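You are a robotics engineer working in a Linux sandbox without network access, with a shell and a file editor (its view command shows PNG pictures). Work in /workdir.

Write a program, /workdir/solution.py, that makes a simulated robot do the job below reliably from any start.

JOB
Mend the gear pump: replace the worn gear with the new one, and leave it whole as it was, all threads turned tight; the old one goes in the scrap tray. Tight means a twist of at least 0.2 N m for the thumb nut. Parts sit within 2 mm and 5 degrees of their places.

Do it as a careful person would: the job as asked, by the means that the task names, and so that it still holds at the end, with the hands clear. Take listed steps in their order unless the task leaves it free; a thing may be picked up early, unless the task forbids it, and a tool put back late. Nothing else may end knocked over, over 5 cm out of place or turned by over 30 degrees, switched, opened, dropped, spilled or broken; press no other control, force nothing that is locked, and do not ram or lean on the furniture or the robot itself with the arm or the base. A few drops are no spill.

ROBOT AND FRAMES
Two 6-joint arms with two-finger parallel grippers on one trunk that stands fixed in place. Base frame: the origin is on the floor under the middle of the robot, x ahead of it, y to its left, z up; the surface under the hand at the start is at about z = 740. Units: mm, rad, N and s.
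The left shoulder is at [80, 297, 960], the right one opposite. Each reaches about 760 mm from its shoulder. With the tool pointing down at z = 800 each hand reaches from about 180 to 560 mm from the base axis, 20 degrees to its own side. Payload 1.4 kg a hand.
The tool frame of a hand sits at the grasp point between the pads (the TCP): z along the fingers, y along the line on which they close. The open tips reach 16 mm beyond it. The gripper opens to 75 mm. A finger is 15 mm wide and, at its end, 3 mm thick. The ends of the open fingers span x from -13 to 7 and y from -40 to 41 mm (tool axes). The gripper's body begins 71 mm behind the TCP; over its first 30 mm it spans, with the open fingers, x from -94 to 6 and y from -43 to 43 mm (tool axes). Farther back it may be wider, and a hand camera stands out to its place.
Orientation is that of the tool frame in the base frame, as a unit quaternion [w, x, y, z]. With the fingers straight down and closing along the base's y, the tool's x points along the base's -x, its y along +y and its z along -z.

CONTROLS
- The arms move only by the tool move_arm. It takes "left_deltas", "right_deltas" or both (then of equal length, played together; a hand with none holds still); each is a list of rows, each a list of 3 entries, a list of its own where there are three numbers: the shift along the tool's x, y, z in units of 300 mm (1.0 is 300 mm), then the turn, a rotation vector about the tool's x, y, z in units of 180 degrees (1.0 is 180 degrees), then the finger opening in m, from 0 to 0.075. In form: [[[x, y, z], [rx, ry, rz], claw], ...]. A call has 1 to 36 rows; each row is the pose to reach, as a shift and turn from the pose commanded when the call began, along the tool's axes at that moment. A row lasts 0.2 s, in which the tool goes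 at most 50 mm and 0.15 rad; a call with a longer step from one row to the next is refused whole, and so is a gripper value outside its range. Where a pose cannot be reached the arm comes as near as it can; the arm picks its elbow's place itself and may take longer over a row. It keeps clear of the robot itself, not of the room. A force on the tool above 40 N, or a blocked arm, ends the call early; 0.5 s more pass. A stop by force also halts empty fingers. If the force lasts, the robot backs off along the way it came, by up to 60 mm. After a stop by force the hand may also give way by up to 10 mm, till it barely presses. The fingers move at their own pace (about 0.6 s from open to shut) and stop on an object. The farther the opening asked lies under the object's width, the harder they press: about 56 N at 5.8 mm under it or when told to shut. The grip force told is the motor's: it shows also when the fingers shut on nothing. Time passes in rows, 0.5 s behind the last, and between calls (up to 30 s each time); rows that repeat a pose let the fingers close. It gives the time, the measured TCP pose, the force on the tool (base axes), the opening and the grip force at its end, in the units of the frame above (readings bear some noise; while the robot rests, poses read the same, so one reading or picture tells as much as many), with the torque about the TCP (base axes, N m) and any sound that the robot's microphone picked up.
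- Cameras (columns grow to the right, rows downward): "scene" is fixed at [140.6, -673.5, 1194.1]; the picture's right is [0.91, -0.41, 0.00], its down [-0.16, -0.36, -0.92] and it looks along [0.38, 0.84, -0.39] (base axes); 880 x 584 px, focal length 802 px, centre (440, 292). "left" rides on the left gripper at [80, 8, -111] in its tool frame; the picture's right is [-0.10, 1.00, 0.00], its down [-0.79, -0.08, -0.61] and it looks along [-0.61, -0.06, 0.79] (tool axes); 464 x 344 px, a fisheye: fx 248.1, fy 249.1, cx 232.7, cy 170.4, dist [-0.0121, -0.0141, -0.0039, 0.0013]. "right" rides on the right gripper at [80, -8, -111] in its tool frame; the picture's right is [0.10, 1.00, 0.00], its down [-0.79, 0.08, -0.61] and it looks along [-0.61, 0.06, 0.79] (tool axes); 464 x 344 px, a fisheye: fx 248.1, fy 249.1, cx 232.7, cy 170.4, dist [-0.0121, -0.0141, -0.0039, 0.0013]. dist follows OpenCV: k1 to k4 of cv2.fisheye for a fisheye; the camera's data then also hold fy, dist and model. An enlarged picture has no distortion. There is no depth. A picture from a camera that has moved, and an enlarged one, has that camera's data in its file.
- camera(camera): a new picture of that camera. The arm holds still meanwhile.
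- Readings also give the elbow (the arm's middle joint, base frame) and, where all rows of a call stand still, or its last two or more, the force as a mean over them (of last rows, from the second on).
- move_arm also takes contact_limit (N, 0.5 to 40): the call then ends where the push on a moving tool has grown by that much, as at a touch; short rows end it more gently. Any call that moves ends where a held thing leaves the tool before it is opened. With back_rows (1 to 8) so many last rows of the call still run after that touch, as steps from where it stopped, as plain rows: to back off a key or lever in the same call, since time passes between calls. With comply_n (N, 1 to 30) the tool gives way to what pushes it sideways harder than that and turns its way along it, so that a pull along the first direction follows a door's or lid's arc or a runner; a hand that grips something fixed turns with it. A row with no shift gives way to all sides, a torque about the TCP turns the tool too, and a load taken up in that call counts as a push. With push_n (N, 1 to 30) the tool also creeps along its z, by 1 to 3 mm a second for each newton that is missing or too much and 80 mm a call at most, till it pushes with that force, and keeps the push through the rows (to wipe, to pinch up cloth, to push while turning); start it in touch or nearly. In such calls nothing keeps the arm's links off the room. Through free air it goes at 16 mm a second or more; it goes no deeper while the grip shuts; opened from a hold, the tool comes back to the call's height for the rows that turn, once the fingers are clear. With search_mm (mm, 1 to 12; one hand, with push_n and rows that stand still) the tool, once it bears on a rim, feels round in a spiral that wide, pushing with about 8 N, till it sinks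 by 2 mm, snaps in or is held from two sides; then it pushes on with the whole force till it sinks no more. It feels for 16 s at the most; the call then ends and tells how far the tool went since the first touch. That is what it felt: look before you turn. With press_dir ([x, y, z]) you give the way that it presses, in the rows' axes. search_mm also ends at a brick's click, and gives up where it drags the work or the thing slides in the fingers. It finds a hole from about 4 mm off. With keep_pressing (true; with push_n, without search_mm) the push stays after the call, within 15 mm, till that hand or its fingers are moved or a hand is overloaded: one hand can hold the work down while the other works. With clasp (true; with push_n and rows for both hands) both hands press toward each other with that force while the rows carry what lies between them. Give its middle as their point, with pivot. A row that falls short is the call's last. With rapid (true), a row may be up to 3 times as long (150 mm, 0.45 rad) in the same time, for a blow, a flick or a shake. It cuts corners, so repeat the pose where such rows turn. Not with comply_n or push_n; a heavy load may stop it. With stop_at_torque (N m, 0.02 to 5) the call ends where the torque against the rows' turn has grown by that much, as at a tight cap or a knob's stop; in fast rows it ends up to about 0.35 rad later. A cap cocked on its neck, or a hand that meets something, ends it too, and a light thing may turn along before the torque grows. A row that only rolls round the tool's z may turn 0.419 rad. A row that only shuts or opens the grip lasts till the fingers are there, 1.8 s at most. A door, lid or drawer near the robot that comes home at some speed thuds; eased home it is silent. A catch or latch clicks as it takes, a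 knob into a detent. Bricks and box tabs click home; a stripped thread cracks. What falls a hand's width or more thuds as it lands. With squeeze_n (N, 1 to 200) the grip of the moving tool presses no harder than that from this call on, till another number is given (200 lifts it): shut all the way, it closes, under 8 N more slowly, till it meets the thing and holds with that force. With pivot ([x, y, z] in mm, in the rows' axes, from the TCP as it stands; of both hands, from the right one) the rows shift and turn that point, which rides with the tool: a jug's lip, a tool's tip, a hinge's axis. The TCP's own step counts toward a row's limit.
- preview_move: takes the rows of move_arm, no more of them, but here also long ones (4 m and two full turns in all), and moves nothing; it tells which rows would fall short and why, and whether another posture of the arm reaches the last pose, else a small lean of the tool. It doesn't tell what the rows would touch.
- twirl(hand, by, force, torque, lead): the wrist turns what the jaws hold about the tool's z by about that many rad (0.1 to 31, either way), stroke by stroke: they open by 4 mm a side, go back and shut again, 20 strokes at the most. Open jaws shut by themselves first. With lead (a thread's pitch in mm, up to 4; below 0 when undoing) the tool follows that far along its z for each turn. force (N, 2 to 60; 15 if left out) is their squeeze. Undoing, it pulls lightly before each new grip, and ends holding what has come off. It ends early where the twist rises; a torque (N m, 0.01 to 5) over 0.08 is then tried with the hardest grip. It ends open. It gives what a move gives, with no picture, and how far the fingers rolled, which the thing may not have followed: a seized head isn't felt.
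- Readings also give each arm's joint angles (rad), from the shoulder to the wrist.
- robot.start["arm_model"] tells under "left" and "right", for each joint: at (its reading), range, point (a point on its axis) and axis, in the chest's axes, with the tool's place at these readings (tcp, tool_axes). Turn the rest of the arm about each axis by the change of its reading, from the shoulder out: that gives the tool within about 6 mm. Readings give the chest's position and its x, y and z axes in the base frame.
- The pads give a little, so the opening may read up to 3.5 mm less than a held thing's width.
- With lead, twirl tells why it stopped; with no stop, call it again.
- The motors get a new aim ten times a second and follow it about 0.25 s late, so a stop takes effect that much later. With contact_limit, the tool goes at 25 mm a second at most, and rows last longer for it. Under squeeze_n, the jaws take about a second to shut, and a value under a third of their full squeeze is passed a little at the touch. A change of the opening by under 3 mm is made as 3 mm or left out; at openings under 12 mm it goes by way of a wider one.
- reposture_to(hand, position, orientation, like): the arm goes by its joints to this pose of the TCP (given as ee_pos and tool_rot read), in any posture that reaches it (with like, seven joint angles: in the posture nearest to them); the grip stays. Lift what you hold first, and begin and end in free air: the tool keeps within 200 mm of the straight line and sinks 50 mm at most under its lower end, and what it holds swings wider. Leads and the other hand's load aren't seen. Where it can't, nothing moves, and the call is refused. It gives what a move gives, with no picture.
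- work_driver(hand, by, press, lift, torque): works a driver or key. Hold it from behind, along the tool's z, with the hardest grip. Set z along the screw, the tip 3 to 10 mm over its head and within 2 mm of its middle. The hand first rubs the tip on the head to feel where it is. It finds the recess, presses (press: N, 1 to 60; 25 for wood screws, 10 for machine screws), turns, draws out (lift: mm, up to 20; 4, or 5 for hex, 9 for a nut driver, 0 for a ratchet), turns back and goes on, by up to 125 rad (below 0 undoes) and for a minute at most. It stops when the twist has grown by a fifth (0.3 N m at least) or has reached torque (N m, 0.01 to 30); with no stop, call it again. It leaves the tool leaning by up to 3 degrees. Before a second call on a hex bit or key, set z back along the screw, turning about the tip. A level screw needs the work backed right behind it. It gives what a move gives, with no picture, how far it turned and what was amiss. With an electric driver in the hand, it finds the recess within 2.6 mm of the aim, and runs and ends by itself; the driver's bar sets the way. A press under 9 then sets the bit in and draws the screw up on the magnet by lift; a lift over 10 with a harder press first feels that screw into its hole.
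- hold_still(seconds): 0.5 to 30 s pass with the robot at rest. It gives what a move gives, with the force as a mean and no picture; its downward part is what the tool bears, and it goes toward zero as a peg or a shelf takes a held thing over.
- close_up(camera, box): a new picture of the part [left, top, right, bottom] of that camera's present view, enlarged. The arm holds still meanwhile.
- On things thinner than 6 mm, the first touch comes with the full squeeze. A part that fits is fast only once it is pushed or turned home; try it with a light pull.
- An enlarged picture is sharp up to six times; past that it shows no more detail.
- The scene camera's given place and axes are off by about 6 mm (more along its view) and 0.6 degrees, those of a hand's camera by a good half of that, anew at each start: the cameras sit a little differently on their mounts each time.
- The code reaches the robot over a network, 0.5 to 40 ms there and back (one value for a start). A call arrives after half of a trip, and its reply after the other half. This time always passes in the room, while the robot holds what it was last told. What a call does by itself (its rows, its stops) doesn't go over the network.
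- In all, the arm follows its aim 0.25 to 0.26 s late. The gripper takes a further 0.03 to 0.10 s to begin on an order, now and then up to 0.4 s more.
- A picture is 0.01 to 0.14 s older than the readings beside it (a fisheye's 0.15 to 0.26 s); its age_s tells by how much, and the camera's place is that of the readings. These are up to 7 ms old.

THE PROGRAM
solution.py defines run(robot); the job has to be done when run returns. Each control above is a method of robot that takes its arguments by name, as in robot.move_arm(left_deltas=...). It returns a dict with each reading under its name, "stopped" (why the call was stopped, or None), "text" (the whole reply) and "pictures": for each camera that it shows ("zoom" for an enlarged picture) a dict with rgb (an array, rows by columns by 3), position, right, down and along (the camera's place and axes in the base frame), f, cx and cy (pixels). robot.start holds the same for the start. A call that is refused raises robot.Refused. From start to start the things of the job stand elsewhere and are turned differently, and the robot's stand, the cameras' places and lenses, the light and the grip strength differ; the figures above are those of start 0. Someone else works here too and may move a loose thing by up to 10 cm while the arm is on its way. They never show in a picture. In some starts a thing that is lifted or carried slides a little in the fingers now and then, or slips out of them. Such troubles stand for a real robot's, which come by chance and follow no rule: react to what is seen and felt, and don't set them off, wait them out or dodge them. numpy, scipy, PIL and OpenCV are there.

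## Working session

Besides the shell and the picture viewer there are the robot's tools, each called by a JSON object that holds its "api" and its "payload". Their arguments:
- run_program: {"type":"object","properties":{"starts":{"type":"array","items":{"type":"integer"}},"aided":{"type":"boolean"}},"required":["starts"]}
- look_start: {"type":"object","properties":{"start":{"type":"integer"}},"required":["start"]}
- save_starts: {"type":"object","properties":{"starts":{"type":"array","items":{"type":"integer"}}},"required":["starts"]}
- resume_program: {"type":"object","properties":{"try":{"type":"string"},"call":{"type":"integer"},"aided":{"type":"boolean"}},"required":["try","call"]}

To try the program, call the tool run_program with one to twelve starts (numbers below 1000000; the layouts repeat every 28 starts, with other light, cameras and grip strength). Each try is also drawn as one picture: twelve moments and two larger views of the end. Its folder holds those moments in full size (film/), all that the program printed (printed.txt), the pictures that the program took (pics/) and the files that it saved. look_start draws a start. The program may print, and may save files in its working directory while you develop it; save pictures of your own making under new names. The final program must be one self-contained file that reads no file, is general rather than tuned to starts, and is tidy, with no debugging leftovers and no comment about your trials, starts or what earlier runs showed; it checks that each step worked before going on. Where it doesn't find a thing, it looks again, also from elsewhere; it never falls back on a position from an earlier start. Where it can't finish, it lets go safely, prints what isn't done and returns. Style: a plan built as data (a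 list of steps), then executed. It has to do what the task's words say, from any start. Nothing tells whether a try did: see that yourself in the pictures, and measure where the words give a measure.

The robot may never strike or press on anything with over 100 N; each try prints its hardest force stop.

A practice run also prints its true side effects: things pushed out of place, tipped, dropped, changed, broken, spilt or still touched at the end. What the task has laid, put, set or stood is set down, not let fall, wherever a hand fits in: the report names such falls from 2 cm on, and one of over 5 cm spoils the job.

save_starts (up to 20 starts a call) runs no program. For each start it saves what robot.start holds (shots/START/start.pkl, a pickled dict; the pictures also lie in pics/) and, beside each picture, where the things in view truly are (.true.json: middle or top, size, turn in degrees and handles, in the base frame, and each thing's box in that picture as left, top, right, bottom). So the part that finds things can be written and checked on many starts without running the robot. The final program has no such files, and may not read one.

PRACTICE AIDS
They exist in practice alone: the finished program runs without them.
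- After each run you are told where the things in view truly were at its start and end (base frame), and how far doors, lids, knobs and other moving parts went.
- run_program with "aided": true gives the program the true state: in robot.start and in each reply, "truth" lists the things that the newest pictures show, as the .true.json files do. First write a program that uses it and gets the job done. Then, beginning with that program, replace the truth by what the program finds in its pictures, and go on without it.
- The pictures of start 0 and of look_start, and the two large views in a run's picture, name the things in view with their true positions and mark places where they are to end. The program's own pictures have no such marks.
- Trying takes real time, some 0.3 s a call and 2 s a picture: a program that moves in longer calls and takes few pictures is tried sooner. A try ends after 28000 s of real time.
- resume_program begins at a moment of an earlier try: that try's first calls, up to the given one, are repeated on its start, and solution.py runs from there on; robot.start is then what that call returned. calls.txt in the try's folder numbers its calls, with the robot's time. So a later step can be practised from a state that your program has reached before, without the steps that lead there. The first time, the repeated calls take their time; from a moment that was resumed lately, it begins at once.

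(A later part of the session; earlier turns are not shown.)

```bash
cd /workdir/dev; cat arm.py
```

```text
# ---------------------------------------------------------------- arms

class Trouble(Exception):
    """Something did not go as planned."""


def tool_pose(point, yaw, pitch=0.0, depth=0.0):
    """The tool pointing down at a point, depth beyond its TCP, with the wrist tipped by pitch to its camera's side."""
    axes = turn([0, 0, yaw]) @ turn([0, -pitch, 0]) @ np.diag([-1.0, 1.0, -1.0])
    return pose(point - depth * axes[:, 2], axes)


def difference(to, since):
    return np.r_[to[:3, 3] - since[:3, 3], turn_vector(to[:3, :3] @ since[:3, :3].T)]


def displaced(frame, change):
    return pose(frame[:3, 3] + change[:3], turn(change[3:]) @ frame[:3, :3])


def nearest_on(way, frame):
    """The pose on a way of poses that is nearest to frame."""
    weights, poses = np.array([1, 1, 1, 60, 60, 60]) ** 2, []
    for start, end in zip(way, way[1:]):
        step = difference(end, start)
        share = (difference(frame, start) * weights) @ step / ((step * weights) @ step + 1e-9)
        poses.append(displaced(start, np.clip(share, 0, 1) * step))
    return min(poses, key=lambda item: difference(frame, item) ** 2 @ weights)


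class Arm:
    """One arm. Its motors' readings are off from the true pose; sights of a landmark correct them.

    The error has lasting offsets and a passing play, each of the six joints and of the place, and
    three entries for the landmark's own place and yaw. The joints are springs: the command leads the
    goal by as much as the effort (a force at the held thing) asks for, and by a trim against friction.
    """

    OFFSETS = np.r_[np.radians([0.7, 1.0, 1.2, 2.5, 2.0, 4.0]), 4.0, 4.0, 5.0]
    PLAY = np.r_[np.radians([0.15, 0.1, 0.15, 0.4, 0.3, 0.3]), 0.5, 0.5, 0.5]
    STIFFNESS = np.array([80, 80, 80, 40, 10, 10]) * 1e3

    def __init__(self, robot, side):
        self.robot, self.side = robot, side
        self.sign = 1 if side == "left" else -1
        self.base = np.array([60.0, 300.0 * self.sign, robot.start["chest position"][2]])
        right, along = unit([-0.098 * self.sign, 0.9952, 0]), unit([-0.6093, -0.06 * self.sign, 0.7907])
        self.mount = pose([80.5, 8 * self.sign, -110.5], np.c_[right, np.cross(along, right), along])
        self.lens = robot.start["pictures"][side]
        self.take_readings(robot.start)
        self.command = self.goal = self.read
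        self.opening = min(self.width, 75.0)
        self.trim, self.effort, self.lever = np.zeros(6), np.zeros(3), np.zeros(3)
        self.held = self.held_width = self.hold = self.landmark = None
        self.table_colours, self.border = [], np.inf
        self.parked = self.hold_seen = False
        self.error = np.zeros(21)
        self.doubt = np.diag(np.r_[self.OFFSETS, self.PLAY, 0, 0, 0] ** 2)
        self.last_sight = self.read
        self.learn(self.sensitivity(self.read, self.read[:3, 3]), np.zeros(6), np.diag([6.0, 6, 6, 9, 9, 9]) ** 2)

    def take_readings(self, reply):
        w, *xyz = reply[self.side + "_tool_rot"]
        self.read = pose(reply[self.side + "_ee_pos"], Rotation.from_quat([*xyz, w]).as_matrix())
        self.force = np.array(reply[self.side + "_force"], float)
        self.torque = np.array(reply[self.side + "_torque"], float)
        self.width = float(reply[self.side + "_gripper_width"])
        self.joints = list(reply[self.side + "_joint angles"])

    def links(self, read):
        """Axes and points of the joints at a pose, and how far (mm) it lies within the arm's limits and its border in y."""
        x, _, z = read[:3, :3].T
        wrist = read[:3, 3] - 44 * x - 166.4 * z
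        out = unit((wrist - self.base) * [1, 1, 0])
        across = cross(UP, out)
        swing = unit(cross(z, across))
        pitch = wrist - 74 * cross(across, swing)
        shoulder = self.base + 20 * out
        span = np.linalg.norm(pitch - shoulder)
        slope = np.arctan2((pitch - shoulder) @ UP, (pitch - shoulder) @ out)
        slope += np.arccos(np.clip((264 ** 2 + span ** 2 - 252.3 ** 2) / (2 * 264 * span), -1, 1))
        elbow = shoulder + 264 * (np.cos(slope) * out + np.sin(slope) * UP)
        bend = np.arctan2(cross(pitch - elbow, wrist - pitch) @ across, (pitch - elbow) @ (wrist - pitch)) - 0.24
        roll = np.arctan2(cross(x, -swing) @ z, -x @ swing)
        hand = read[1, 3] + max(0, 60 * x[1] - 111 * z[1], -65 * x[1] - 75 * z[1])
        slack = min(516.3 - span, span - 150, (1.45 - abs(bend + self.error[3])) * 150, (2.059 - abs(roll)) * 100,
                    self.border - 55 - max(hand, wrist[1], pitch[1]))
        axes, points = [UP, across, across, across, swing, z], [self.base, shoulder, elbow, pitch, wrist, wrist]
        return np.array(axes), np.array(points), slack

    def sensitivity(self, read, point):
        axes, points, _ = self.links(read)
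        slopes = np.hstack([np.vstack([np.cross(axes, point - points).T, axes.T]), np.eye(6, 3)])
        return np.hstack([slopes, slopes, np.zeros((6, 3))])

    def true_for(self, read):
        return displaced(read, self.sensitivity(read, read[:3, 3]) @ self.error)

    def read_for(self, true):
        read = true
        for _ in range(3):
            read = displaced(true, -self.sensitivity(read, read[:3, 3]) @ self.error)
        return read

    @property
    def tool(self):
        return self.true_for(self.read)

    @property
    def aim(self):
        return self.true_for(self.goal)

    @property
    def table_colour(self):
        return np.median(self.table_colours, 0)

    def slack(self, true):
        return self.links(self.read_for(true))[2]

    def bearing(self, point):
        return np.arctan2(point[1] - self.base[1], point[0] - self.base[0])

    def heading(self, frame):
        """The hand's yaw, counted within the range of its wrist."""
        middle = self.bearing(frame[:3, 3])
        return middle + wrap(np.arctan2(-frame[0, 1], frame[1, 1]) - middle)

    def within_reach(self, true, margin=5):
        """The pose itself or, if the arm can't take it, one that is nearer and, if need be, less turned."""
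        inward, sideways = unit((self.base - true[:3, 3]) * [1, 1, 0]), self.heading(true) - self.bearing(true[:3, 3])
        best = (-np.inf, true)
        for share, step in itertools.product((0, 0.5, 1), range(0, 300, 6)):
            near = displaced(true, np.r_[inward * step, 0, 0, -share * sideways])
            best = max(best, (self.slack(near), near), key=lambda item: item[0])
            if best[0] > margin:
                break
        return best[1]

    def learn(self, slopes, miss, noise):
        moved = difference(self.read, self.last_sight)
        kept = np.exp(-(np.linalg.norm(moved[:3]) + 200 * np.linalg.norm(moved[3:])) / 400 - 0.15)
        fade = np.r_[np.ones(9), np.full(9, kept), np.ones(3)]
        self.doubt = self.doubt * np.outer(fade, fade) + np.diag(np.r_[np.zeros(9), self.PLAY ** 2, 0, 0, 0] * (1 - fade ** 2))
        miss = miss + slopes @ (self.error * (1 - fade))
        gain = self.doubt @ slopes.T @ np.linalg.inv(slopes @ self.doubt @ slopes.T + noise)
        self.error = self.error * fade + gain @ miss
        self.doubt = self.doubt - gain @ slopes @ self.doubt
        self.last_sight = self.read

    def set_landmark(self, frame):
        self.landmark = upright([*frame[:2, 3], TABLE], yaw_of(frame))
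        self.doubt[18:, :] = self.doubt[:, 18:] = 0
        self.doubt[18:, 18:] = np.diag([40.0, 40.0, 0.3]) ** 2

    def anchor(self, fit):
        """Corrects the arm, and the landmark's place, from a fit of the landmark."""
        point = apply(fit.frame, fit.centre)
        miss = np.r_[apply(self.landmark, fit.centre) - point, difference(self.landmark, fit.frame)[3:]]
        noise = np.linalg.inv(fit.information + np.eye(6) * 1e-3) + np.diag(np.r_[0.1, 0.1, 0.15, [0.002] * 3] ** 2)
        slopes = self.sensitivity(self.read, point)
        slopes[[0, 1, 5], [18, 19, 20]] = -1
        self.learn(slopes, miss, noise)
        x, y, yaw = self.error[18:]
        self.landmark = nudged(self.landmark, np.array([x, y, 0, 0, 0, yaw]), fit.centre)
        self.error[18:] = 0

    def command_for(self, goal):
        slopes = self.sensitivity(goal, goal[:3, 3])[:, :6]
        wrench = np.r_[self.effort, cross(goal[:3, :3] @ self.lever, self.effort)]
        return displaced(goal, self.trim + slopes @ (slopes.T @ wrench / self.STIFFNESS))

    def send(self, commands, opening=None, **options):
        """Plays poses of the motors, one a row; returns why they were cut short, if they were."""
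        self.opening = self.opening if opening is None else float(np.clip(opening, 0, 75))
        poses = [self.command]
        for command in commands:
            start, step = poses[-1], difference(command, poses[-1])
            count = int(max(np.linalg.norm(step[:3]) / 48, np.linalg.norm(step[3:]) / 0.148)) + 1
            poses += [displaced(start, step * (k + 1) / count) for k in range(count)]
        for first in range(1, len(poses), 36):
            way = poses[first - 1:first + 36]
            steps = [inverse(way[0]) @ command for command in way[1:]]
            rows = [[list(step[:3, 3] / 300), list(turn_vector(step[:3, :3]) / np.pi), self.opening / 1000] for step in steps]
            reply = self.robot.move_arm(**{self.side + "_deltas": rows}, **options)
            self.take_readings(reply)
            self.command = way[-1]
            if reply["stopped"] or "approached as far as" in reply["text"] or "ound" in reply["text"]: log('   STOP', self.side, short(reply)[:400])  #DEV
            if reply["stopped"] or "approached as far as" in reply["text"]:
                self.command = self.goal = self.read
                if "the commanded pose is now the measured one" not in reply["text"]:
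                    self.take_up_command(nearest_on(way, self.read))
                if reply["stopped"] and "torque grew" not in reply["stopped"]:
                    self.pause(1)
                    raise Trouble(f"the {self.side} arm {reply['stopped']}")
                self.check_hold()
                return reply["stopped"] or "out of reach"
        self.check_hold()
        return None

    def take_up_command(self, guess):
        """After rows that fell short it isn't told what the motors now aim at: this gives them a known aim nearby."""
        inward = unit((self.base - self.read[:3, 3]) * [1, 1, 0])
        for command in (shifted(self.read, inward * step) for step in (0, 3, 10)):
            x, y, z, w = Rotation.from_matrix(command[:3, :3]).as_quat()
            with contextlib.suppress(self.robot.Refused):
                self.take_readings(self.robot.reposture_to(
                    hand=self.side, position=list(command[:3, 3]), orientation=[w, x, y, z], like=self.joints))
                self.command = self.goal = command
                return
        log('   RESYNC REFUSED')  #DEV
        self.command = guess

    def check_hold(self):
        if self.held and self.width < self.held_width - 5:
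            thing, self.held = self.held, None
            log('   SLIP', thing.name, 'at', (self.tool @ self.hold)[:3, 3], 'since', round(_R[0].t - getattr(self, 't0', 0), 1), 'from', thing.frame[:3, 3], 'call', _R[0].n)  #DEV
            thing.frame, thing.lost, thing.astray = self.tool @ self.hold, True, True
            self.relax()
            raise Trouble(f"the {thing.name} slipped out of the fingers")

    def way(self, start, end, pace=30, depth=0, swing=0.14):
        """True poses, a row apart, that take the point at depth along a straight line."""
        points = [apply(frame, [0, 0, depth]) for frame in (start, end)]
        yaws = [self.heading(frame) for frame in (start, end)]
        tips = [turn([0, 0, -yaw]) @ frame[:3, :3] for yaw, frame in zip(yaws, (start, end))]
        tipping = turn_vector(tips[1] @ tips[0].T)
        angle = np.hypot(yaws[1] - yaws[0], np.linalg.norm(tipping))
        count = int(np.ceil(max(np.linalg.norm(points[1] - points[0]) / pace, angle / swing, 1e-3)))
        poses = []
        for share in np.arange(1, count + 1) / count:
            axes = turn([0, 0, yaws[0] + share * (yaws[1] - yaws[0])]) @ turn(share * tipping) @ tips[0]
            poses.append(pose(points[0] + share * (points[1] - points[0]) - depth * axes[:, 2], axes))
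        return poses

    def move(self, *targets, opening=None, pace=30, depth=0, swing=0.14, **options):
        poses = [self.aim]
        for target in targets:
            poses += self.way(poses[-1], target, pace, depth, swing)
        commands = [self.command_for(self.read_for(frame)) for frame in poses[1:]]
        self.goal = self.read_for(poses[-1])
        return self.send(commands + commands[-1:], opening, **options)

    def settle(self, *targets, within=1.5, height=2.0, tries=5, **options):
        """Moves through free air and works off what sag and friction leave of the way."""
        stopped, trim = self.move(*targets, **options), self.trim
        for count in range(tries + 1):
            miss = difference(self.goal, self.read)
            near = max(np.linalg.norm(miss[:2]), np.linalg.norm(miss[3:]) * 50) < within and abs(miss[2]) < height
            if stopped or near or count == tries:
                break
            self.trim = self.trim + 0.7 * miss
            self.trim /= max(1, np.linalg.norm(self.trim[:3]) / 22, np.linalg.norm(self.trim[3:]) / 0.08)
            stopped = self.send([self.command_for(self.goal)])
        log('    settle', count, near, dd(miss), 'trim', dd(self.trim))  #DEV
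        if not stopped and not near and np.linalg.norm(miss[:3]) > 4.5:
            self.trim = trim
            stopped = self.send([self.command_for(self.goal)])
        return stopped

    def exert(self, *efforts):
        """Changes the force that the hand exerts, a row for each value, without changing its goal."""
        commands = []
        for self.effort in np.array(efforts, float):
            commands.append(self.command_for(self.goal))
        return self.send(commands)

    def relax(self):
        """Takes the place where the hand has got to for its goal, so that it doesn't jump when it lets go."""
        self.goal = self.read
        self.exert(np.zeros(3))

    def pause(self, seconds=0.5):
        self.take_readings(self.robot.hold_still(seconds=seconds))
        self.check_hold()

    def grip(self, opening):
        return self.send([self.command_for(self.goal)], opening)

    def wide_view(self):
        return View(self.robot.camera(camera=self.side)["pictures"][self.side], self.tool @ self.mount)

    def close_view(self, points, margin):
        """An enlarged picture of some points in the room, with a margin (mm) about them."""
        place = self.tool @ self.mount
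        lens = View(self.lens, place)
        pixels, border = lens.project(points), margin * lens.scale(points.mean(0))
        size = np.array(lens.rgb.shape[1::-1])
        low = np.clip(pixels.min(0) - border, 0, size - 40)
        high = np.clip(pixels.max(0) + border, low + 40, size)
        return View(self.robot.close_up(camera=self.side, box=[*map(int, low), *map(int, high)])["pictures"]["zoom"], place)

    def fingers(self):
        return [(shape, self.tool @ place) for shape, place in fingers(self.width)]

    def calibrate(self):
        """Finds how the camera sits on its mount from the open fingertips; tells if both were seen well."""
        view = self.close_view(apply(self.tool, OPEN_TIPS.points), 14)
        guesses = [pose([0, 0, depth]) for depth in range(-16, 17, 4)]
        fit = search([view.seen_from(self.mount)], [(OPEN_TIPS, pose())], guesses, 18, [6, 6, 6, 0.2, 0.2, 0.2], step=1, tries=14)
        if fit.score > 0.75:
            self.mount = inverse(fit.frame) @ self.mount
        log('calibrate', self.side, round(fit.score, 2), self.mount[:3, 3])  #DEV
        return fit.score > 0.75
```

```bash
cd /workdir/dev; cat things.py
```

```text
# ---------------------------------------------------------------- things

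# A grip suits a range of tilts (degrees). The fingers open by play more than its width, close at a height on the
# thing's axis or by aside beside it, across that axis unless endwise, and their tips reach below that point.
# They may meet a flat thing at a slant (degrees) where the hand can't lean as far as it does.
Grip = namedtuple("Grip", "tilts height width below endwise aside slant play", defaults=[False, 0, 0, 20])
NUT_GRIPS = [Grip((0, 135), 19.5, 25, 8), Grip((135, 180), 7, 15, 5), Grip((15, 150), 19.5, 25, 3), Grip((55, 125), 12, 24, 7, True)]
GEAR_GRIPS = [Grip((0, 60), 46, 12, 11), Grip((60, 180), 21, 41, 10), Grip((15, 130), 44, 12, 4), Grip((40, 180), 21, 41, 3),
              Grip((120, 180), 5, 12, 3)]
PLATE_GRIPS = [Grip((0, 90), 5.5, 56, 3.5), Grip((10, 90), 4, 56, 3, slant=14), Grip((20, 90), 4, 56, 3, slant=26)]
COVER_GRIPS = [Grip((0, 90), 18.5, 26, 8.5), *PLATE_GRIPS, Grip((90, 180), 4, 56, 8, aside=14), Grip((90, 180), 4, 56, 4, slant=20)]

# tint: hue against the table's (redness, blueness); period: the turn after which it looks the same;
# rests: the tilts in which it can lie; topples: tilts from which it sinks to one of those; weight in N;
# grips: the best first; entry: how far it slides into its seat; tinted: the heights between which it has its tint.
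Kind = namedtuple("Kind", "shape tint period rests topples weight grips entry tinted", defaults=[(0,), (), 0, [None], 0, (-1, 99)])
BLUE, RED, BRASS, BROWN, BEIGE, GREY = (-0.08, 0.12), (0.3, -0.02), (0.07, -0.22), (0.15, -0.15), (0.05, -0.11), None
KINDS = {
    "pump": Kind(HOUSING, BLUE, np.pi),
    "gear holder": Kind(HOLDER, BLUE, np.pi),
    "scrap tray": Kind(TRAY, RED, np.pi),
    "cover": Kind(COVER, GREY, np.pi, (0, 180), (20, 72), 5.0, COVER_GRIPS, 20),
    "wear plate": Kind(PLATE, BEIGE, np.pi, (0,), (20,), 1.0, PLATE_GRIPS, 28),
    "thumb nut": Kind(NUT, BRASS, 0, (0, 71, 90, 180), (108,), 0.6, NUT_GRIPS, 12),
    "worn gear": Kind(GEAR, BROWN, np.pi / 6, (0, 38, 90, 123), (108,), 2.3, GEAR_GRIPS, 20),
}
KINDS["new gear"] = KINDS["worn gear"]._replace(tint=BRASS, tinted=(10.5, 31.5))
KINDS["sound gear"] = KINDS["worn gear"]._replace(tint=GREY)
TURNED_OVER = pose([0, 0, 8], turn([0, np.pi, 0]))


class Thing:
    """frame is where it was last seen, and seat its pose in the pump for as long as it sits there.

    It is astray from a fall till it rests on the bare table or in the hand again.
    """

    def __init__(self, name, seat=None):
        self.name, self.kind, self.seat = name, KINDS[name], seat
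        self.shape, self.round = self.kind.shape, self.kind.period < 1
        self.parts = [(self.shape, pose())]
        self.frame, self.grip = None, self.kind.grips[0]
        self.lost, self.astray, self.failed_grasps = seat is None, False, []

    @property
    def middle(self):
        return apply(self.frame, self.shape.centre)

    @property
    def face_up(self):
        """Its frame, turned over if it lies upside down."""
        return self.frame @ TURNED_OVER if tilt_of(self.frame) > 90 else self.frame

    def resting(self, axes, point):
        """Its frame when it rests with these axes on a level top, with its centre over point."""
        centre, lowest = axes @ self.shape.centre, (self.shape.points @ axes[2]).min()
        return pose(np.asarray(point) - [centre[0], centre[1], lowest if axes[2, 2] < 0.99 else 0], axes)

    def poses(self, point):
        """All the ways in which it may rest at a point, in coarse steps."""
        for tilt in np.radians(self.kind.rests):
            yaws = np.radians(range(0, 360, 15)) if np.sin(tilt) > 0.1 else [0]
            for yaw in yaws:
                for phase in np.arange(0, self.kind.period or 0.1, np.radians(15 if yaw or tilt else 7.5)):
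                    yield self.resting(turn([0, 0, yaw]) @ turn([0, tilt, 0]) @ turn([0, 0, phase]), point)

    def tumbles(self):
        """All the ways in which a fall may have left it turned, in coarse steps."""
        for tilt in np.radians(range(0, 181 if self.round else 76, 15)):
            for lean in np.linspace(0, 2 * np.pi, max(1, int(24 * np.sin(tilt))), endpoint=False):
                for spin in np.arange(0, max(self.kind.period - 0.1, 0.1), np.radians(15)):
                    yield turn([tilt * np.cos(lean), tilt * np.sin(lean), 0]) @ turn([0, 0, spin])

    def cloud(self, frame):
        return apply(frame, np.vstack([apply(place, shape.points[::3]) for shape, place in self.parts]))

    def grips(self):
        """The grips that suit it as it lies: with wide open fingers first, then for tight places."""
        suited = [grip for grip in self.kind.grips if grip.tilts[0] <= tilt_of(self.frame) <= grip.tilts[1]]
        return [grip._replace(play=play) for grip in suited for play in (20, 9)]

    def opening(self):
        return min(75, self.grip.width + self.grip.play)

    def grasp(self, yaw, pitch, rise=0.0):
        """The tool's pose for taking it, with the yaw nearest to the given one at which the fingers fit it."""
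        grip, lean, slant = self.grip, None, 0
        if not self.round:
            slant = np.clip(np.arcsin(self.face_up[2, 0]), -np.radians(grip.slant), np.radians(grip.slant))
            face = self.face_up @ pose(axes=turn([0, slant, 0]))
            yaw += wrap(yaw_of(face) + np.pi / 2 - yaw, np.pi)
            lean = face[:3, :3] @ turn([0, 0, -yaw_of(face)]) if tilt_of(face) > 3 else None
        elif 15 < tilt_of(self.frame) < 165:
            yaw += wrap(np.arctan2(self.frame[1, 2], self.frame[0, 2]) + grip.endwise * np.pi / 2 - yaw, np.pi)
        below = grip.below + grip.width / 2 * abs(np.sin(slant))
        depth = 16 - (below - max(6.5 * np.sin(pitch), -4 * np.sin(pitch))) / np.cos(pitch)
        point = [-grip.aside * np.cos(yaw), -grip.aside * np.sin(yaw), rise]
        return pose(apply(self.frame, [0, 0, grip.height]), lean) @ tool_pose(point, yaw, pitch, depth)


class Spot:
    """A place on a level top, where a thing is to rest at a tilt (degrees), turned in any way."""

    period, hover = 0, 30

    def __init__(self, point, tilt=0):
        self.point, self.tilt = np.array(point, float), tilt

    def frame_for(self, thing, frame):
        hinge = unit(cross(UP, frame[:3, 2]))
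        return thing.resting(turn(hinge * np.radians(self.tilt - tilt_of(frame))) @ frame[:3, :3], self.point)


class Seat:
    """A part's pose in the pump; it also fits there when turned by a multiple of period."""

    def __init__(self, pump, local, period):
        self.pump, self.local, self.period = pump, local, period
        self.hover = 80 - local[2, 3]

    @property
    def point(self):
        return apply(self.pump.frame, self.local[:3, 3])

    def frame_for(self, thing, frame):
        off = wrap(yaw_of(self.pump.frame @ self.local) - yaw_of(frame), self.period) if self.period else 0
        return upright(self.point, yaw_of(frame) + off)


# ---------------------------------------------------------------- the table from above

CELL = 4.0
CELLS = np.stack(np.meshgrid(np.arange(160, 740, CELL), np.arange(-620, 640, CELL), [TABLE], indexing="ij"), -1)[:, :, 0]


def log_colours(view):
    return np.log(cv2.GaussianBlur(view.rgb.astype(np.float32), (0, 0), 0.8) + 8)


def uncovered(view, clouds):
    """For each pixel, whether none of the convex clouds of points covers it."""
    free = np.ones(view.rgb.shape[:2], np.uint8)
    for cloud in clouds:
        cv2.fillConvexPoly(free, cv2.convexHull(np.rint(view.project(cloud)).astype(np.int32)), 0)
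    return cv2.erode(free, np.ones((7, 7), np.uint8)).astype(np.float32)


def table_colour(view, hidden):
    pixels = view.project(CELLS[8:-40:3, 50:-10:3])
    return np.median(sample(log_colours(view), pixels)[sample(uncovered(view, hidden), pixels) > 0.9], 0)


def tints(view, table, hidden=()):
    """For each pixel: redness, blueness and lightness against the table's colour, whether it is free of the
    hidden clouds, and whether glare has bleached it."""
    colour = log_colours(view) - table
    return np.dstack([colour[..., 0] - colour[..., 1], colour[..., 2] - colour[..., 1], colour.mean(2),
                      uncovered(view, hidden), view.rgb.max(2) > 248]).astype(np.float32)


def from_above(view, image, height):
    return sample(image, view.project(CELLS + height * UP))


def looks_bare(tint):
    return (np.hypot(tint[..., 0], tint[..., 1]) < 0.05) & (tint[..., 2] > -0.4) & (tint[..., 2] < 0.25)


def colour_match(tint, kind):
    along = tint[..., :2] @ unit(kind.tint)
    match = np.clip(along / np.linalg.norm(kind.tint), 0, 1) * (along > 0.85 * np.hypot(tint[..., 0], tint[..., 1]))
    if kind.tint in (BRASS, BROWN):
        dull = np.degrees(np.arctan2(tint[..., 0], -tint[..., 1])) - 12 * tint[..., 2] > 40
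        match *= dull == (kind.tint is BROWN)
    return match


def tinted(points, kind):
    return points[(points[:, 2] > kind.tinted[0]) & (points[:, 2] < kind.tinted[1])]


def colour_share(views, table, thing, frame, blockers):
    """Which share of what the views show of a thing in this frame has its colour."""
    matches = [[]]
    for view in views:
        points = tinted(visible_edges(view, thing.parts, frame, blockers)[0], thing.kind)
        if len(points):
            tint = sample(tints(view, table), view.project(apply(frame, 0.8 * points + 0.2 * thing.shape.centre))[None])[0]
            match = np.hypot(tint[:, 0], tint[:, 1]) < 0.07 if thing.kind.tint is GREY else colour_match(tint, thing.kind) > 0.4
            matches.append(np.maximum(match, 0.65 * tint[:, 4]))
    return np.concatenate(matches).sum() / max(1, sum(map(len, matches)))


def likely_places(view, tint, kind, allowed, keep=3):
    """In which of the allowed cells a thing of this kind may lie, going by its colour and size: the best points first."""
    if kind.tint is GREY:
        match = np.clip(np.abs(tint[..., 2] - cv2.blur(tint[..., 2], (61, 61))) / 0.15, 0, 1)
    else:
        match = np.maximum(colour_match(tint, kind), 0.65 * tint[..., 4])
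    match = from_above(view, (match * tint[..., 3]).astype(np.float32), min(kind.shape.centre[2], 22))
    half = kind.shape.box[1, :2] - 3
    steps = np.arange(-np.ceil(half.max() / CELL) - 6, np.ceil(half.max() / CELL) + 7) * CELL
    offsets = np.stack(np.meshgrid(steps, steps, indexing="ij"), -1)
    yaws = np.radians(np.arange(-90, 90, 10)) if kind.period > 1 else [0.0]
    scores = []
    for yaw in yaws:
        beyond = (np.abs(offsets @ turn([0, 0, yaw])[:2, :2]) - half).max(-1)
        inside, around = beyond < 0, (beyond > 6) & (beyond < 20)
        scores.append(cv2.filter2D(match, -1, inside / inside.sum() - around / around.sum(), borderType=cv2.BORDER_CONSTANT))
    best = np.max(scores, 0)
    peaks = np.argwhere((best >= cv2.dilate(best, np.ones((11, 11), np.uint8))) & (best > 0.15) & allowed)
    peaks = sorted(map(tuple, peaks), key=lambda cell: -best[cell])[:keep]
    return [CELLS[cell] for cell in peaks]


def blobs(views, signs, points, size, keep=3):
    """Those of the points, at least size apart, at which most of the views' signs show the colour."""
    scores = np.zeros(len(points))
    for view, sign in zip(views, signs):
        blurred = cv2.GaussianBlur(sign.clip(0), (0, 0), size / 4 * view.scale(points.mean(0)))
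        scores += np.sqrt(ndimage.map_coordinates(blurred, view.project(points).T[::-1], order=1))
    found = []
    while len(found) < keep and scores.max() > 1.2:
        found.append(points[scores.argmax()])
        scores[np.linalg.norm(points - found[-1], axis=1) < size] = 0
    return found


def silhouette_fits(views, signs, thing, point):
    """For each way it may be turned, the frame near point in which a thing best covers its colour: (score, frame) pairs."""
    shape, half = thing.shape, int(thing.shape.radius / 2) + 4
    body = tinted(np.argwhere(shape.grid[::2, ::2, ::2])[:, ::-1] * 2 + shape.low, thing.kind) - shape.centre
    grid = np.stack(np.meshgrid(*[np.arange(-half, half + 1) * 2.0] * 2), -1)
    shifts, patches = box_points([-12] * 3, [12] * 3, [13] * 3), []
    for view, sign in zip(views, signs):
        ray = point - view.eye
        across = unit(cross(ray, view.place[:3, 1]))
        plane = np.array([across, cross(unit(ray), across)])
        patches.append((sample(sign, view.project(point + grid @ plane)), plane.T / 2, ray / (ray @ ray)))
    for axes in thing.tumbles():
        scores, turned = np.zeros(len(shifts)), body @ axes.T
        for patch, plane, depth in patches:
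            columns, rows = np.int32(turned @ plane / (1 + turned @ depth)[:, None] + half + 0.5).clip(0, 2 * half).T
            silhouette = np.zeros_like(patch)
            silhouette[rows, columns] = 1
            covered = cv2.filter2D(patch, -1, silhouette, borderType=cv2.BORDER_CONSTANT)
            scores += sample(covered, (shifts @ plane + half + 0.5)[None])[0]
        yield scores.max(), pose(point + shifts[scores.argmax()] - axes @ shape.centre, axes)


def hand_clouds(tool, opening):
    """The hand as three convex clouds of points: its body and its fingers."""
    points = hand_points(opening)
    fingers = points[(points[:, 2] > -53) & (np.abs(points[:, 1]) < opening / 2 + 25)]
    body = box_points((-98, -54, -100), (8, 54, -64), (4, 6, 2))
    return [apply(tool, cloud) for cloud in (body, fingers[fingers[:, 1] >= 0], fingers[fingers[:, 1] <= 0])]
```

```bash
cd /workdir; ls runs 2>/dev/null | tail -5; ls | head -30; cat dev/show.sh; D=$(ls -d */042_start134* 2>/dev/null | head -1); echo $D; ls $D | head -20; grep -n "STEP" $D/log.txt | head -20
```

```text
042_start133
042_start134
042_start135
042_start136
042_start137
dev
pics
runs
shots
solution.py
start0
#!/bin/bash
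# show.sh RUNDIR FROMSTEP [pattern to drop]
awk -v s="STEP $2 " 'index($0,s)==1{f=1} f' /workdir/runs/$1/log.txt | grep -v "${3:-settle\|MARK}" | cut -c1-${4:-170}
runs/042_start134
calls.txt
film
film.png
log.txt
map.png
o
pics
printed.txt
solution.py
state0.pkl
state127.pkl
state192.pkl
state25.pkl
state278.pkl
state357.pkl
state41.pkl
state415.pkl
state492.pkl
state522.pkl
state525.pkl
3:STEP 0 get the hands ready call 0 t 0
7:STEP 1 find the pump call 6 t 10.8
16:STEP 2 find the new gear, the tray and free places call 25 t 38.6
22:STEP 3 stand the new gear up within reach call 41 t 58.6
76:STEP 4 take off thumb nut 1 call 127 t 165.3
119:STEP 5 take off thumb nut 2 call 192 t 335.6
180:STEP 6 take off thumb nut 3 call 278 t 531.2
235:STEP 7 take off thumb nut 4 call 357 t 716.4
275:STEP 8 take off the cover call 415 t 881.9
312:STEP 9 take off the wear plate call 492 t 989.9
328:STEP 10 tell the worn gear from the sound one call 522 t 1028.6
333:STEP 11 take out the worn gear call 525 t 1034.6
349:STEP 12 put the worn gear in the scrap tray call 559 t 1069.9
```

```bash
cd /workdir; head -76 runs/042_start134/log.txt | grep -v "settle\|MARK" | cut -c1-190; echo ......; dev/show.sh 042_start134 11 "settle\|MARK" 190 | head -90; ls runs/042_start134/o | tail -60 | head -5; ls runs/042_start134/o | wc -l
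```

```text
DROPS {8: 3, 14: 24, 15: 11}
STEP 0 get the hands ready call 0 t 0
calibrate right 0.94 [  85.13   -5.82 -112.38]
calibrate left 0.93 [  79.92    7.72 -111.28]
STEP 1 find the pump call 6 t 10.8
  look gear holder True 0.80 212/284 at [493.59 -98.71 754.16] tilt 3 yaw 54
  look pump True 0.70 1166/1166 at [535.73 116.12 740.78] tilt 4 yaw 2
  sight 0.68 1167 corr [-0.7  6.9 -0.3  3.7 -0.  -1.9]
  sight 0.57 1180 corr [-1.2 -0.1  0.5 -0.   0.2  0.9]
  sight 0.62 1171 corr [-0.9  0.2  1.4  0.1 -0.   0. ]
  sight 0.66 1076 corr [ 0.8  0.4 -1.6 -0.4  0.2 -0.2]
  sight 0.58 1044 corr [-0.9 -1.8 -0.6  0.1  0.1 -0.3]
STEP 2 find the new gear, the tray and free places call 25 t 38.6
  look scrap tray True 0.52 359/359 at [ 628.95 -233.22  740.46] tilt 1 yaw 91
  look gear holder True 0.78 299/299 at [483.68 -76.59 738.43] tilt 0 yaw 53
    colour 0.64 taken False
  look new gear True 0.57 306/308 at [446.05 -33.77 772.15] tilt 122 yaw 153
STEP 3 stand the new gear up within reach call 41 t 58.6
  direct new gear cost inf [0. 0.]
  relay new gear by left to [416. 296. 740.] 90 cost 1.14 [-41.54  30.  ] (21, 41, 10, False, 0, 0, 20) goal pitch -2.0
    colour 0.61 taken False
  look new gear True 0.71 295/299 at [447.26 -37.18 774.1 ] tilt 122 yaw 153
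    colour 0.56 taken False
  look new gear True 0.74 282/288 at [446.84 -38.47 773.74] tilt 122 yaw 153
  closed on new gear w 39.8 F [-0.8  2.   0.9] [-0.01 -0.05 -0.06]
  lifted [-4.7  3.6  8.8  0.9  1.  -0. ] [-0.4  0.4 -3.2]
  held new gear 0.68 265 moved [-1.  -0.3  2.7  1.1  1.7  0.1] tilt 89.1 w 39.8
  down [-0.1 -1.  -1.7 -0.1 -0.3 -0.1] [ 0.7 -0.7  0.4]
    colour 0.85 taken False
  look new gear True 0.61 291/292 at [441.16 294.28 759.55] tilt 90 yaw -162
  direct new gear cost inf [0. 0.]
  relay new gear by left to [416. 296. 740.] 38 cost 2.13 [ 3.27 40.  ] (21, 41, 10, False, 0, 0, 20) goal pitch -12.0
    colour 0.94 taken False
  look new gear True 0.72 275/276 at [441.93 294.56 759.25] tilt 90 yaw -162
    colour 0.89 taken False
  look new gear True 0.74 284/285 at [440.79 295.02 759.6 ] tilt 90 yaw -162
  closed on new gear w 40.1 F [-1.2  0.4  2.1] [ 0.    0.04 -0.07]
  lifted [-4.2 -0.1 10.9  0.1  0.8  0. ] [-0.2 -1.3 -3.3]
  held new gear 0.76 261 moved [ 0.4 -0.   0.3 -0.1  1.   0.1] tilt 38.8 w 40.1
  down [ 0.4  0.3  1.2 -0.1  0.1 -0.1] [-1.8 -1.1  2. ]
    colour 0.94 taken False
  look new gear True 0.75 281/278 at [433.44 295.37 744.25] tilt 37 yaw -162
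  direct new gear cost inf [0. 0.]
  relay new gear by left to [416. 296. 740.] 0 cost 1.33 [ 3.09 30.  ] (46, 12, 11, False, 0, 0, 20) goal pitch -7.0
    colour 0.91 taken False
  look new gear True 0.74 287/289 at [433.96 295.65 743.93] tilt 39 yaw -162
    colour 0.81 taken False
  look new gear True 0.74 286/287 at [434.5  295.27 743.61] tilt 39 yaw -162
  closed on new gear w 11.3 F [0.2 1.3 0.2] [-0.03  0.06  0.01]
  lifted [-4.9  0.  11.5 -0.1  1.2  0.1] [ 0.4  0.8 -3.8]
  held new gear 0.74 187 moved [-0.1 -0.1  1.2  0.2  0.5 -0.1] tilt 1.0 w 11.3
  down [ 1.5  0.3  0.8  0.1 -0.6 -0.1] [3.3 0.2 2.1]
    colour 0.84 taken False
  look new gear True 0.77 276/275 at [420.71 294.55 740.19] tilt 1 yaw -162
  direct new gear cost 0.97 [ 0. 20.]
STEP 4 take off thumb nut 1 call 127 t 165.3
......
STEP 11 take out the worn gear call 525 t 1034.6
  relay worn gear by left to [396. 116. 740.] 0 cost 0.94 [-15.01  20.  ] (46, 12, 11, False, 0, 0, 20) goal pitch 20.0
  sight 0.64 994 corr [-0.2  0.3  0.3  0.   0.1  0. ]
  sight 0.63 966 corr [-0.4  0.  -0.1 -0.1  0.2 -0.1]
  closed on worn gear w 11.3 F [ 0.9  0.  -0.3] [-0.03  0.04 -0.02]
  lifted [-0.5 -0.1 12.  -0.  -0.1  0. ] [-0.6  0.8 -3.5]
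  held worn gear 0.68 206 moved [-0.5  0.2  0.2 -1.  -0.1 -1.1] tilt 0.7 w 11.3
  down [-0.5  0.2 -0.3 -0.   0.1 -0.2] [ 0.7 -1.3  2.9]
    colour 0.97 taken False
  look worn gear True 0.71 265/265 at [393.87 115.74 741.54] tilt 1 yaw -0
STEP 12 put the worn gear in the scrap tray call 559 t 1069.9
  look scrap tray True 0.68 331/331 at [ 660.05 -237.82  760.72] tilt 5 yaw 93
  sight 0.51 331 corr [ 25.8  -7.4 -20.5  -2.5  -7.5   5. ]
  sight 0.46 354 corr [ 8.4  2.3  2.9  5.  -1.2  2.7]
  sight 0.47 331 corr [-1.9 13.9 -6.4 -0.7  0.2 -5.3]
  direct worn gear cost inf [0. 0.]
  relay worn gear by right to [ 424. -252.  740.] 0 cost 1.29 [44.98 25.  ] (46, 12, 11, False, 0, 0, 20) goal pitch 25.0
  look worn gear False 0.15 280/283 at [399.71 143.2  743.  ] tilt 1 yaw -2
  look worn gear False 0.12 300/299 at [398.16 124.35 748.37] tilt 47 yaw 115
TROUBLE the worn gear was not seen where it had been
    colour 0.67 taken False
  look worn gear True 0.77 287/289 at [391.66 116.1  741.11] tilt 0 yaw 0
   STOP right right hand out of reach, approached as far as the arm can: row 11 (row 11: joint 4 at its end (1 is at the shoulder); short by 10.0 mm and 0.017 rad)
  look scrap tray False 0.45 332/332 at [ 770.6  -213.71  737.31] tilt 6 yaw 96
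   STOP right right hand out of reach, approached as far as the arm can: row 5 (row 5: joint 4 at its end (1 is at the shoulder); short by 15.0 mm and 0.017 rad)
  look scrap tray False 0.42 331/331 at [ 770.2  -193.1   738.94] tilt 5 yaw 93
   STOP right right hand out of reach, approached as far as the arm can: row 7 (row 7: joint 4 at its end (1 is at the shoulder); short by 18.0 mm and 0.017 rad)
  look scrap tray False 0.33 268/357 at [ 728.83 -238.66  741.28] tilt 3 yaw 94
   STOP right right hand out of reach, approached as far as the arm can: row 2 (row 2: joint 4 at its end (1 is at the shoulder); short by 6.0 mm and 0.017 rad)
  look scrap tray False 0.40 332/332 at [ 753.8  -229.1   746.45] tilt 3 yaw 98
  look scrap tray False 0.26 334/344 at [ 715.04 -153.77  735.13] tilt 6 yaw 91
  look scrap tray False 0.30 333/333 at [ 721.04 -153.93  731.36] tilt 5 yaw 90
  look scrap tray False 0.27 334/335 at [ 718.43 -153.43  733.15] tilt 6 yaw 91
   STOP right right hand out of reach, approached as far as the arm can: row 14 (row 14: joint 4 at its end (1 is at the shoulder); short by 20.0 mm and 0.017 rad)
   STOP right right hand out of reach, approached as far as the arm can: row 9 (row 9: joint 4 at its end (1 is at the shoulder); short by 17.0 mm and 0.017 rad)
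  look scrap tray False 0.30 331/331 at [ 719.24 -191.52  741.16] tilt 7 yaw 90
   STOP right right hand out of reach, approached as far as the arm can: row 13 (row 13: joint 4 at its end (1 is at the shoulder); short by 9.0 mm and 0.017 rad)
   STOP right right hand out of reach, approached as far as the arm can: row 21 (row 21: joint 4 at its end (1 is at the shoulder); short by 8.0 mm and 0.0 rad)
  look scrap tray False 0.12 230/332 at [ 717.02 -292.92  740.32] tilt 0 yaw 100
  look scrap tray True 0.53 275/359 at [ 628.18 -239.62  741.99] tilt 1 yaw 91
  sight FAILED 0.18 227
  sight FAILED 0.23 178
   STOP right right hand out of reach, approached as far as the arm can: row 17 (row 17: joint 4 at its end (1 is at the shoulder); short by 5.0 mm and 0.017 rad)
  sight FAILED 0.13 356
  sight FAILED 0.15 355
  sight FAILED 0.18 354
  sight FAILED 0.17 353
TROUBLE the scrap tray was not seen well
  direct worn gear cost 2.02 [75. 30.]
  look worn gear False 0.14 285/284 at [370.1   96.34 741.13] tilt 1 yaw -1
  look worn gear False 0.38 299/300 at [398.58 103.29 763.88] tilt 96 yaw -158
TROUBLE the worn gear was not seen where it had been
    colour 0.66 taken False
  look worn gear True 0.77 288/289 at [390.95 115.78 741.35] tilt 0 yaw 0
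   STOP right right hand out of reach, approached as far as the arm can: row 11 (row 11: joint 4 at its end (1 is at the shoulder); short by 11.0 mm and 0.017 rad)
  look scrap tray False 0.47 332/332 at [ 774.01 -213.55  736.06] tilt 6 yaw 96
   STOP right right hand out of reach, approached as far as the arm can: row 5 (row 5: joint 4 at its end (1 is at the shoulder); short by 17.0 mm and 0.017 rad)
  look scrap tray False 0.29 331/331 at [ 719.6  -192.38  740.07] tilt 8 yaw 95
   STOP right right hand out of reach, approached as far as the arm can: row 8 (row 8: joint 4 at its end (1 is at the shoulder); short by 19.0 mm and 0.017 rad)
  look scrap tray False 0.34 256/357 at [ 726.68 -241.76  741.16] tilt 3 yaw 95
   STOP right right hand out of reach, approached as far as the arm can: row 4 (row 4: joint 4 at its end (1 is at the shoulder); short by 14.0 mm and 0.035 rad)
  look scrap tray False 0.41 332/331 at [ 750.6  -226.72  748.99] tilt 3 yaw 97
  look scrap tray False 0.28 333/333 at [ 720.77 -154.3   731.67] tilt 5 yaw 90
  look scrap tray False 0.27 334/333 at [ 720.2 -154.1  732.1] tilt 5 yaw 90
  look scrap tray False 0.30 333/333 at [ 721.17 -154.33  731.3 ] tilt 5 yaw 90
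   STOP right right hand out of reach, approached as far as the arm can: row 14 (row 14: joint 4 at its end (1 is at the shoulder); short by 19.0 mm and 0.017 rad)
   STOP right right hand out of reach, approached as far as the arm can: row 9 (row 9: joint 4 at its end (1 is at the shoulder); short by 18.0 mm and 0.017 rad)
  look scrap tray False 0.31 331/331 at [ 717.29 -191.06  743.01] tilt 8 yaw 94
   STOP right right hand out of reach, approached as far as the arm can: row 13 (row 13: joint 4 at its end (1 is at the shoulder); short by 17.0 mm and 0.017 rad)
   STOP right right hand out of reach, approached as far as the arm can: row 22 (row 22: joint 4 at its end (1 is at the shoulder); short by 20.0 mm and 0.017 rad)
  look scrap tray False 0.11 227/332 at [ 714.74 -283.23  740.77] tilt 1 yaw 100
  look scrap tray True 0.53 268/359 at [ 628.92 -239.28  742.25] tilt 1 yaw 91
  sight FAILED 0.17 220
  sight FAILED 0.16 222
   STOP right right hand out of reach, approached as far as the arm can: row 17 (row 17: joint 4 at its end (1 is at the shoulder); short by 6.0 mm and 0.017 rad)
  sight FAILED 0.13 356
  sight FAILED 0.15 355
  sight FAILED 0.17 347
  sight FAILED 0.17 352
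TROUBLE the scrap tray was not seen well
  direct worn gear cost 2.09 [30.02 35.  ]
  look worn gear False 0.10 276/279 at [374.21 137.24 741.31] tilt 1 yaw 1
  look worn gear False 0.16 297/298 at [362.73 132.01 742.89] tilt 38 yaw 31
TROUBLE the worn gear was not seen where it had been
    colour 0.79 taken False
  look worn gear True 0.76 288/288 at [391.29 115.88 741.07] tilt 0 yaw 0
   STOP right right hand out of reach, approached as far as the arm can: row 11 (row 11: joint 4 at its end (1 is at the shoulder); short by 10.0 mm and 0.017 rad)
  look scrap tray False 0.42 331/332 at [ 768.86 -214.87  737.64] tilt 5 yaw 96
   STOP right right hand out of reach, approached as far as the arm can: row 5 (row 5: joint 4 at its end (1 is at the shoulder); short by 18.0 mm and 0.017 rad)
  look scrap tray False 0.30 331/333 at [ 729.84 -190.94  741.78] tilt 3 yaw 95
0673_scraptray.jpg
0673_scraptray.pkl
0678_scraptray.jpg
0678_scraptray.pkl
0683_scraptray.jpg
222
```

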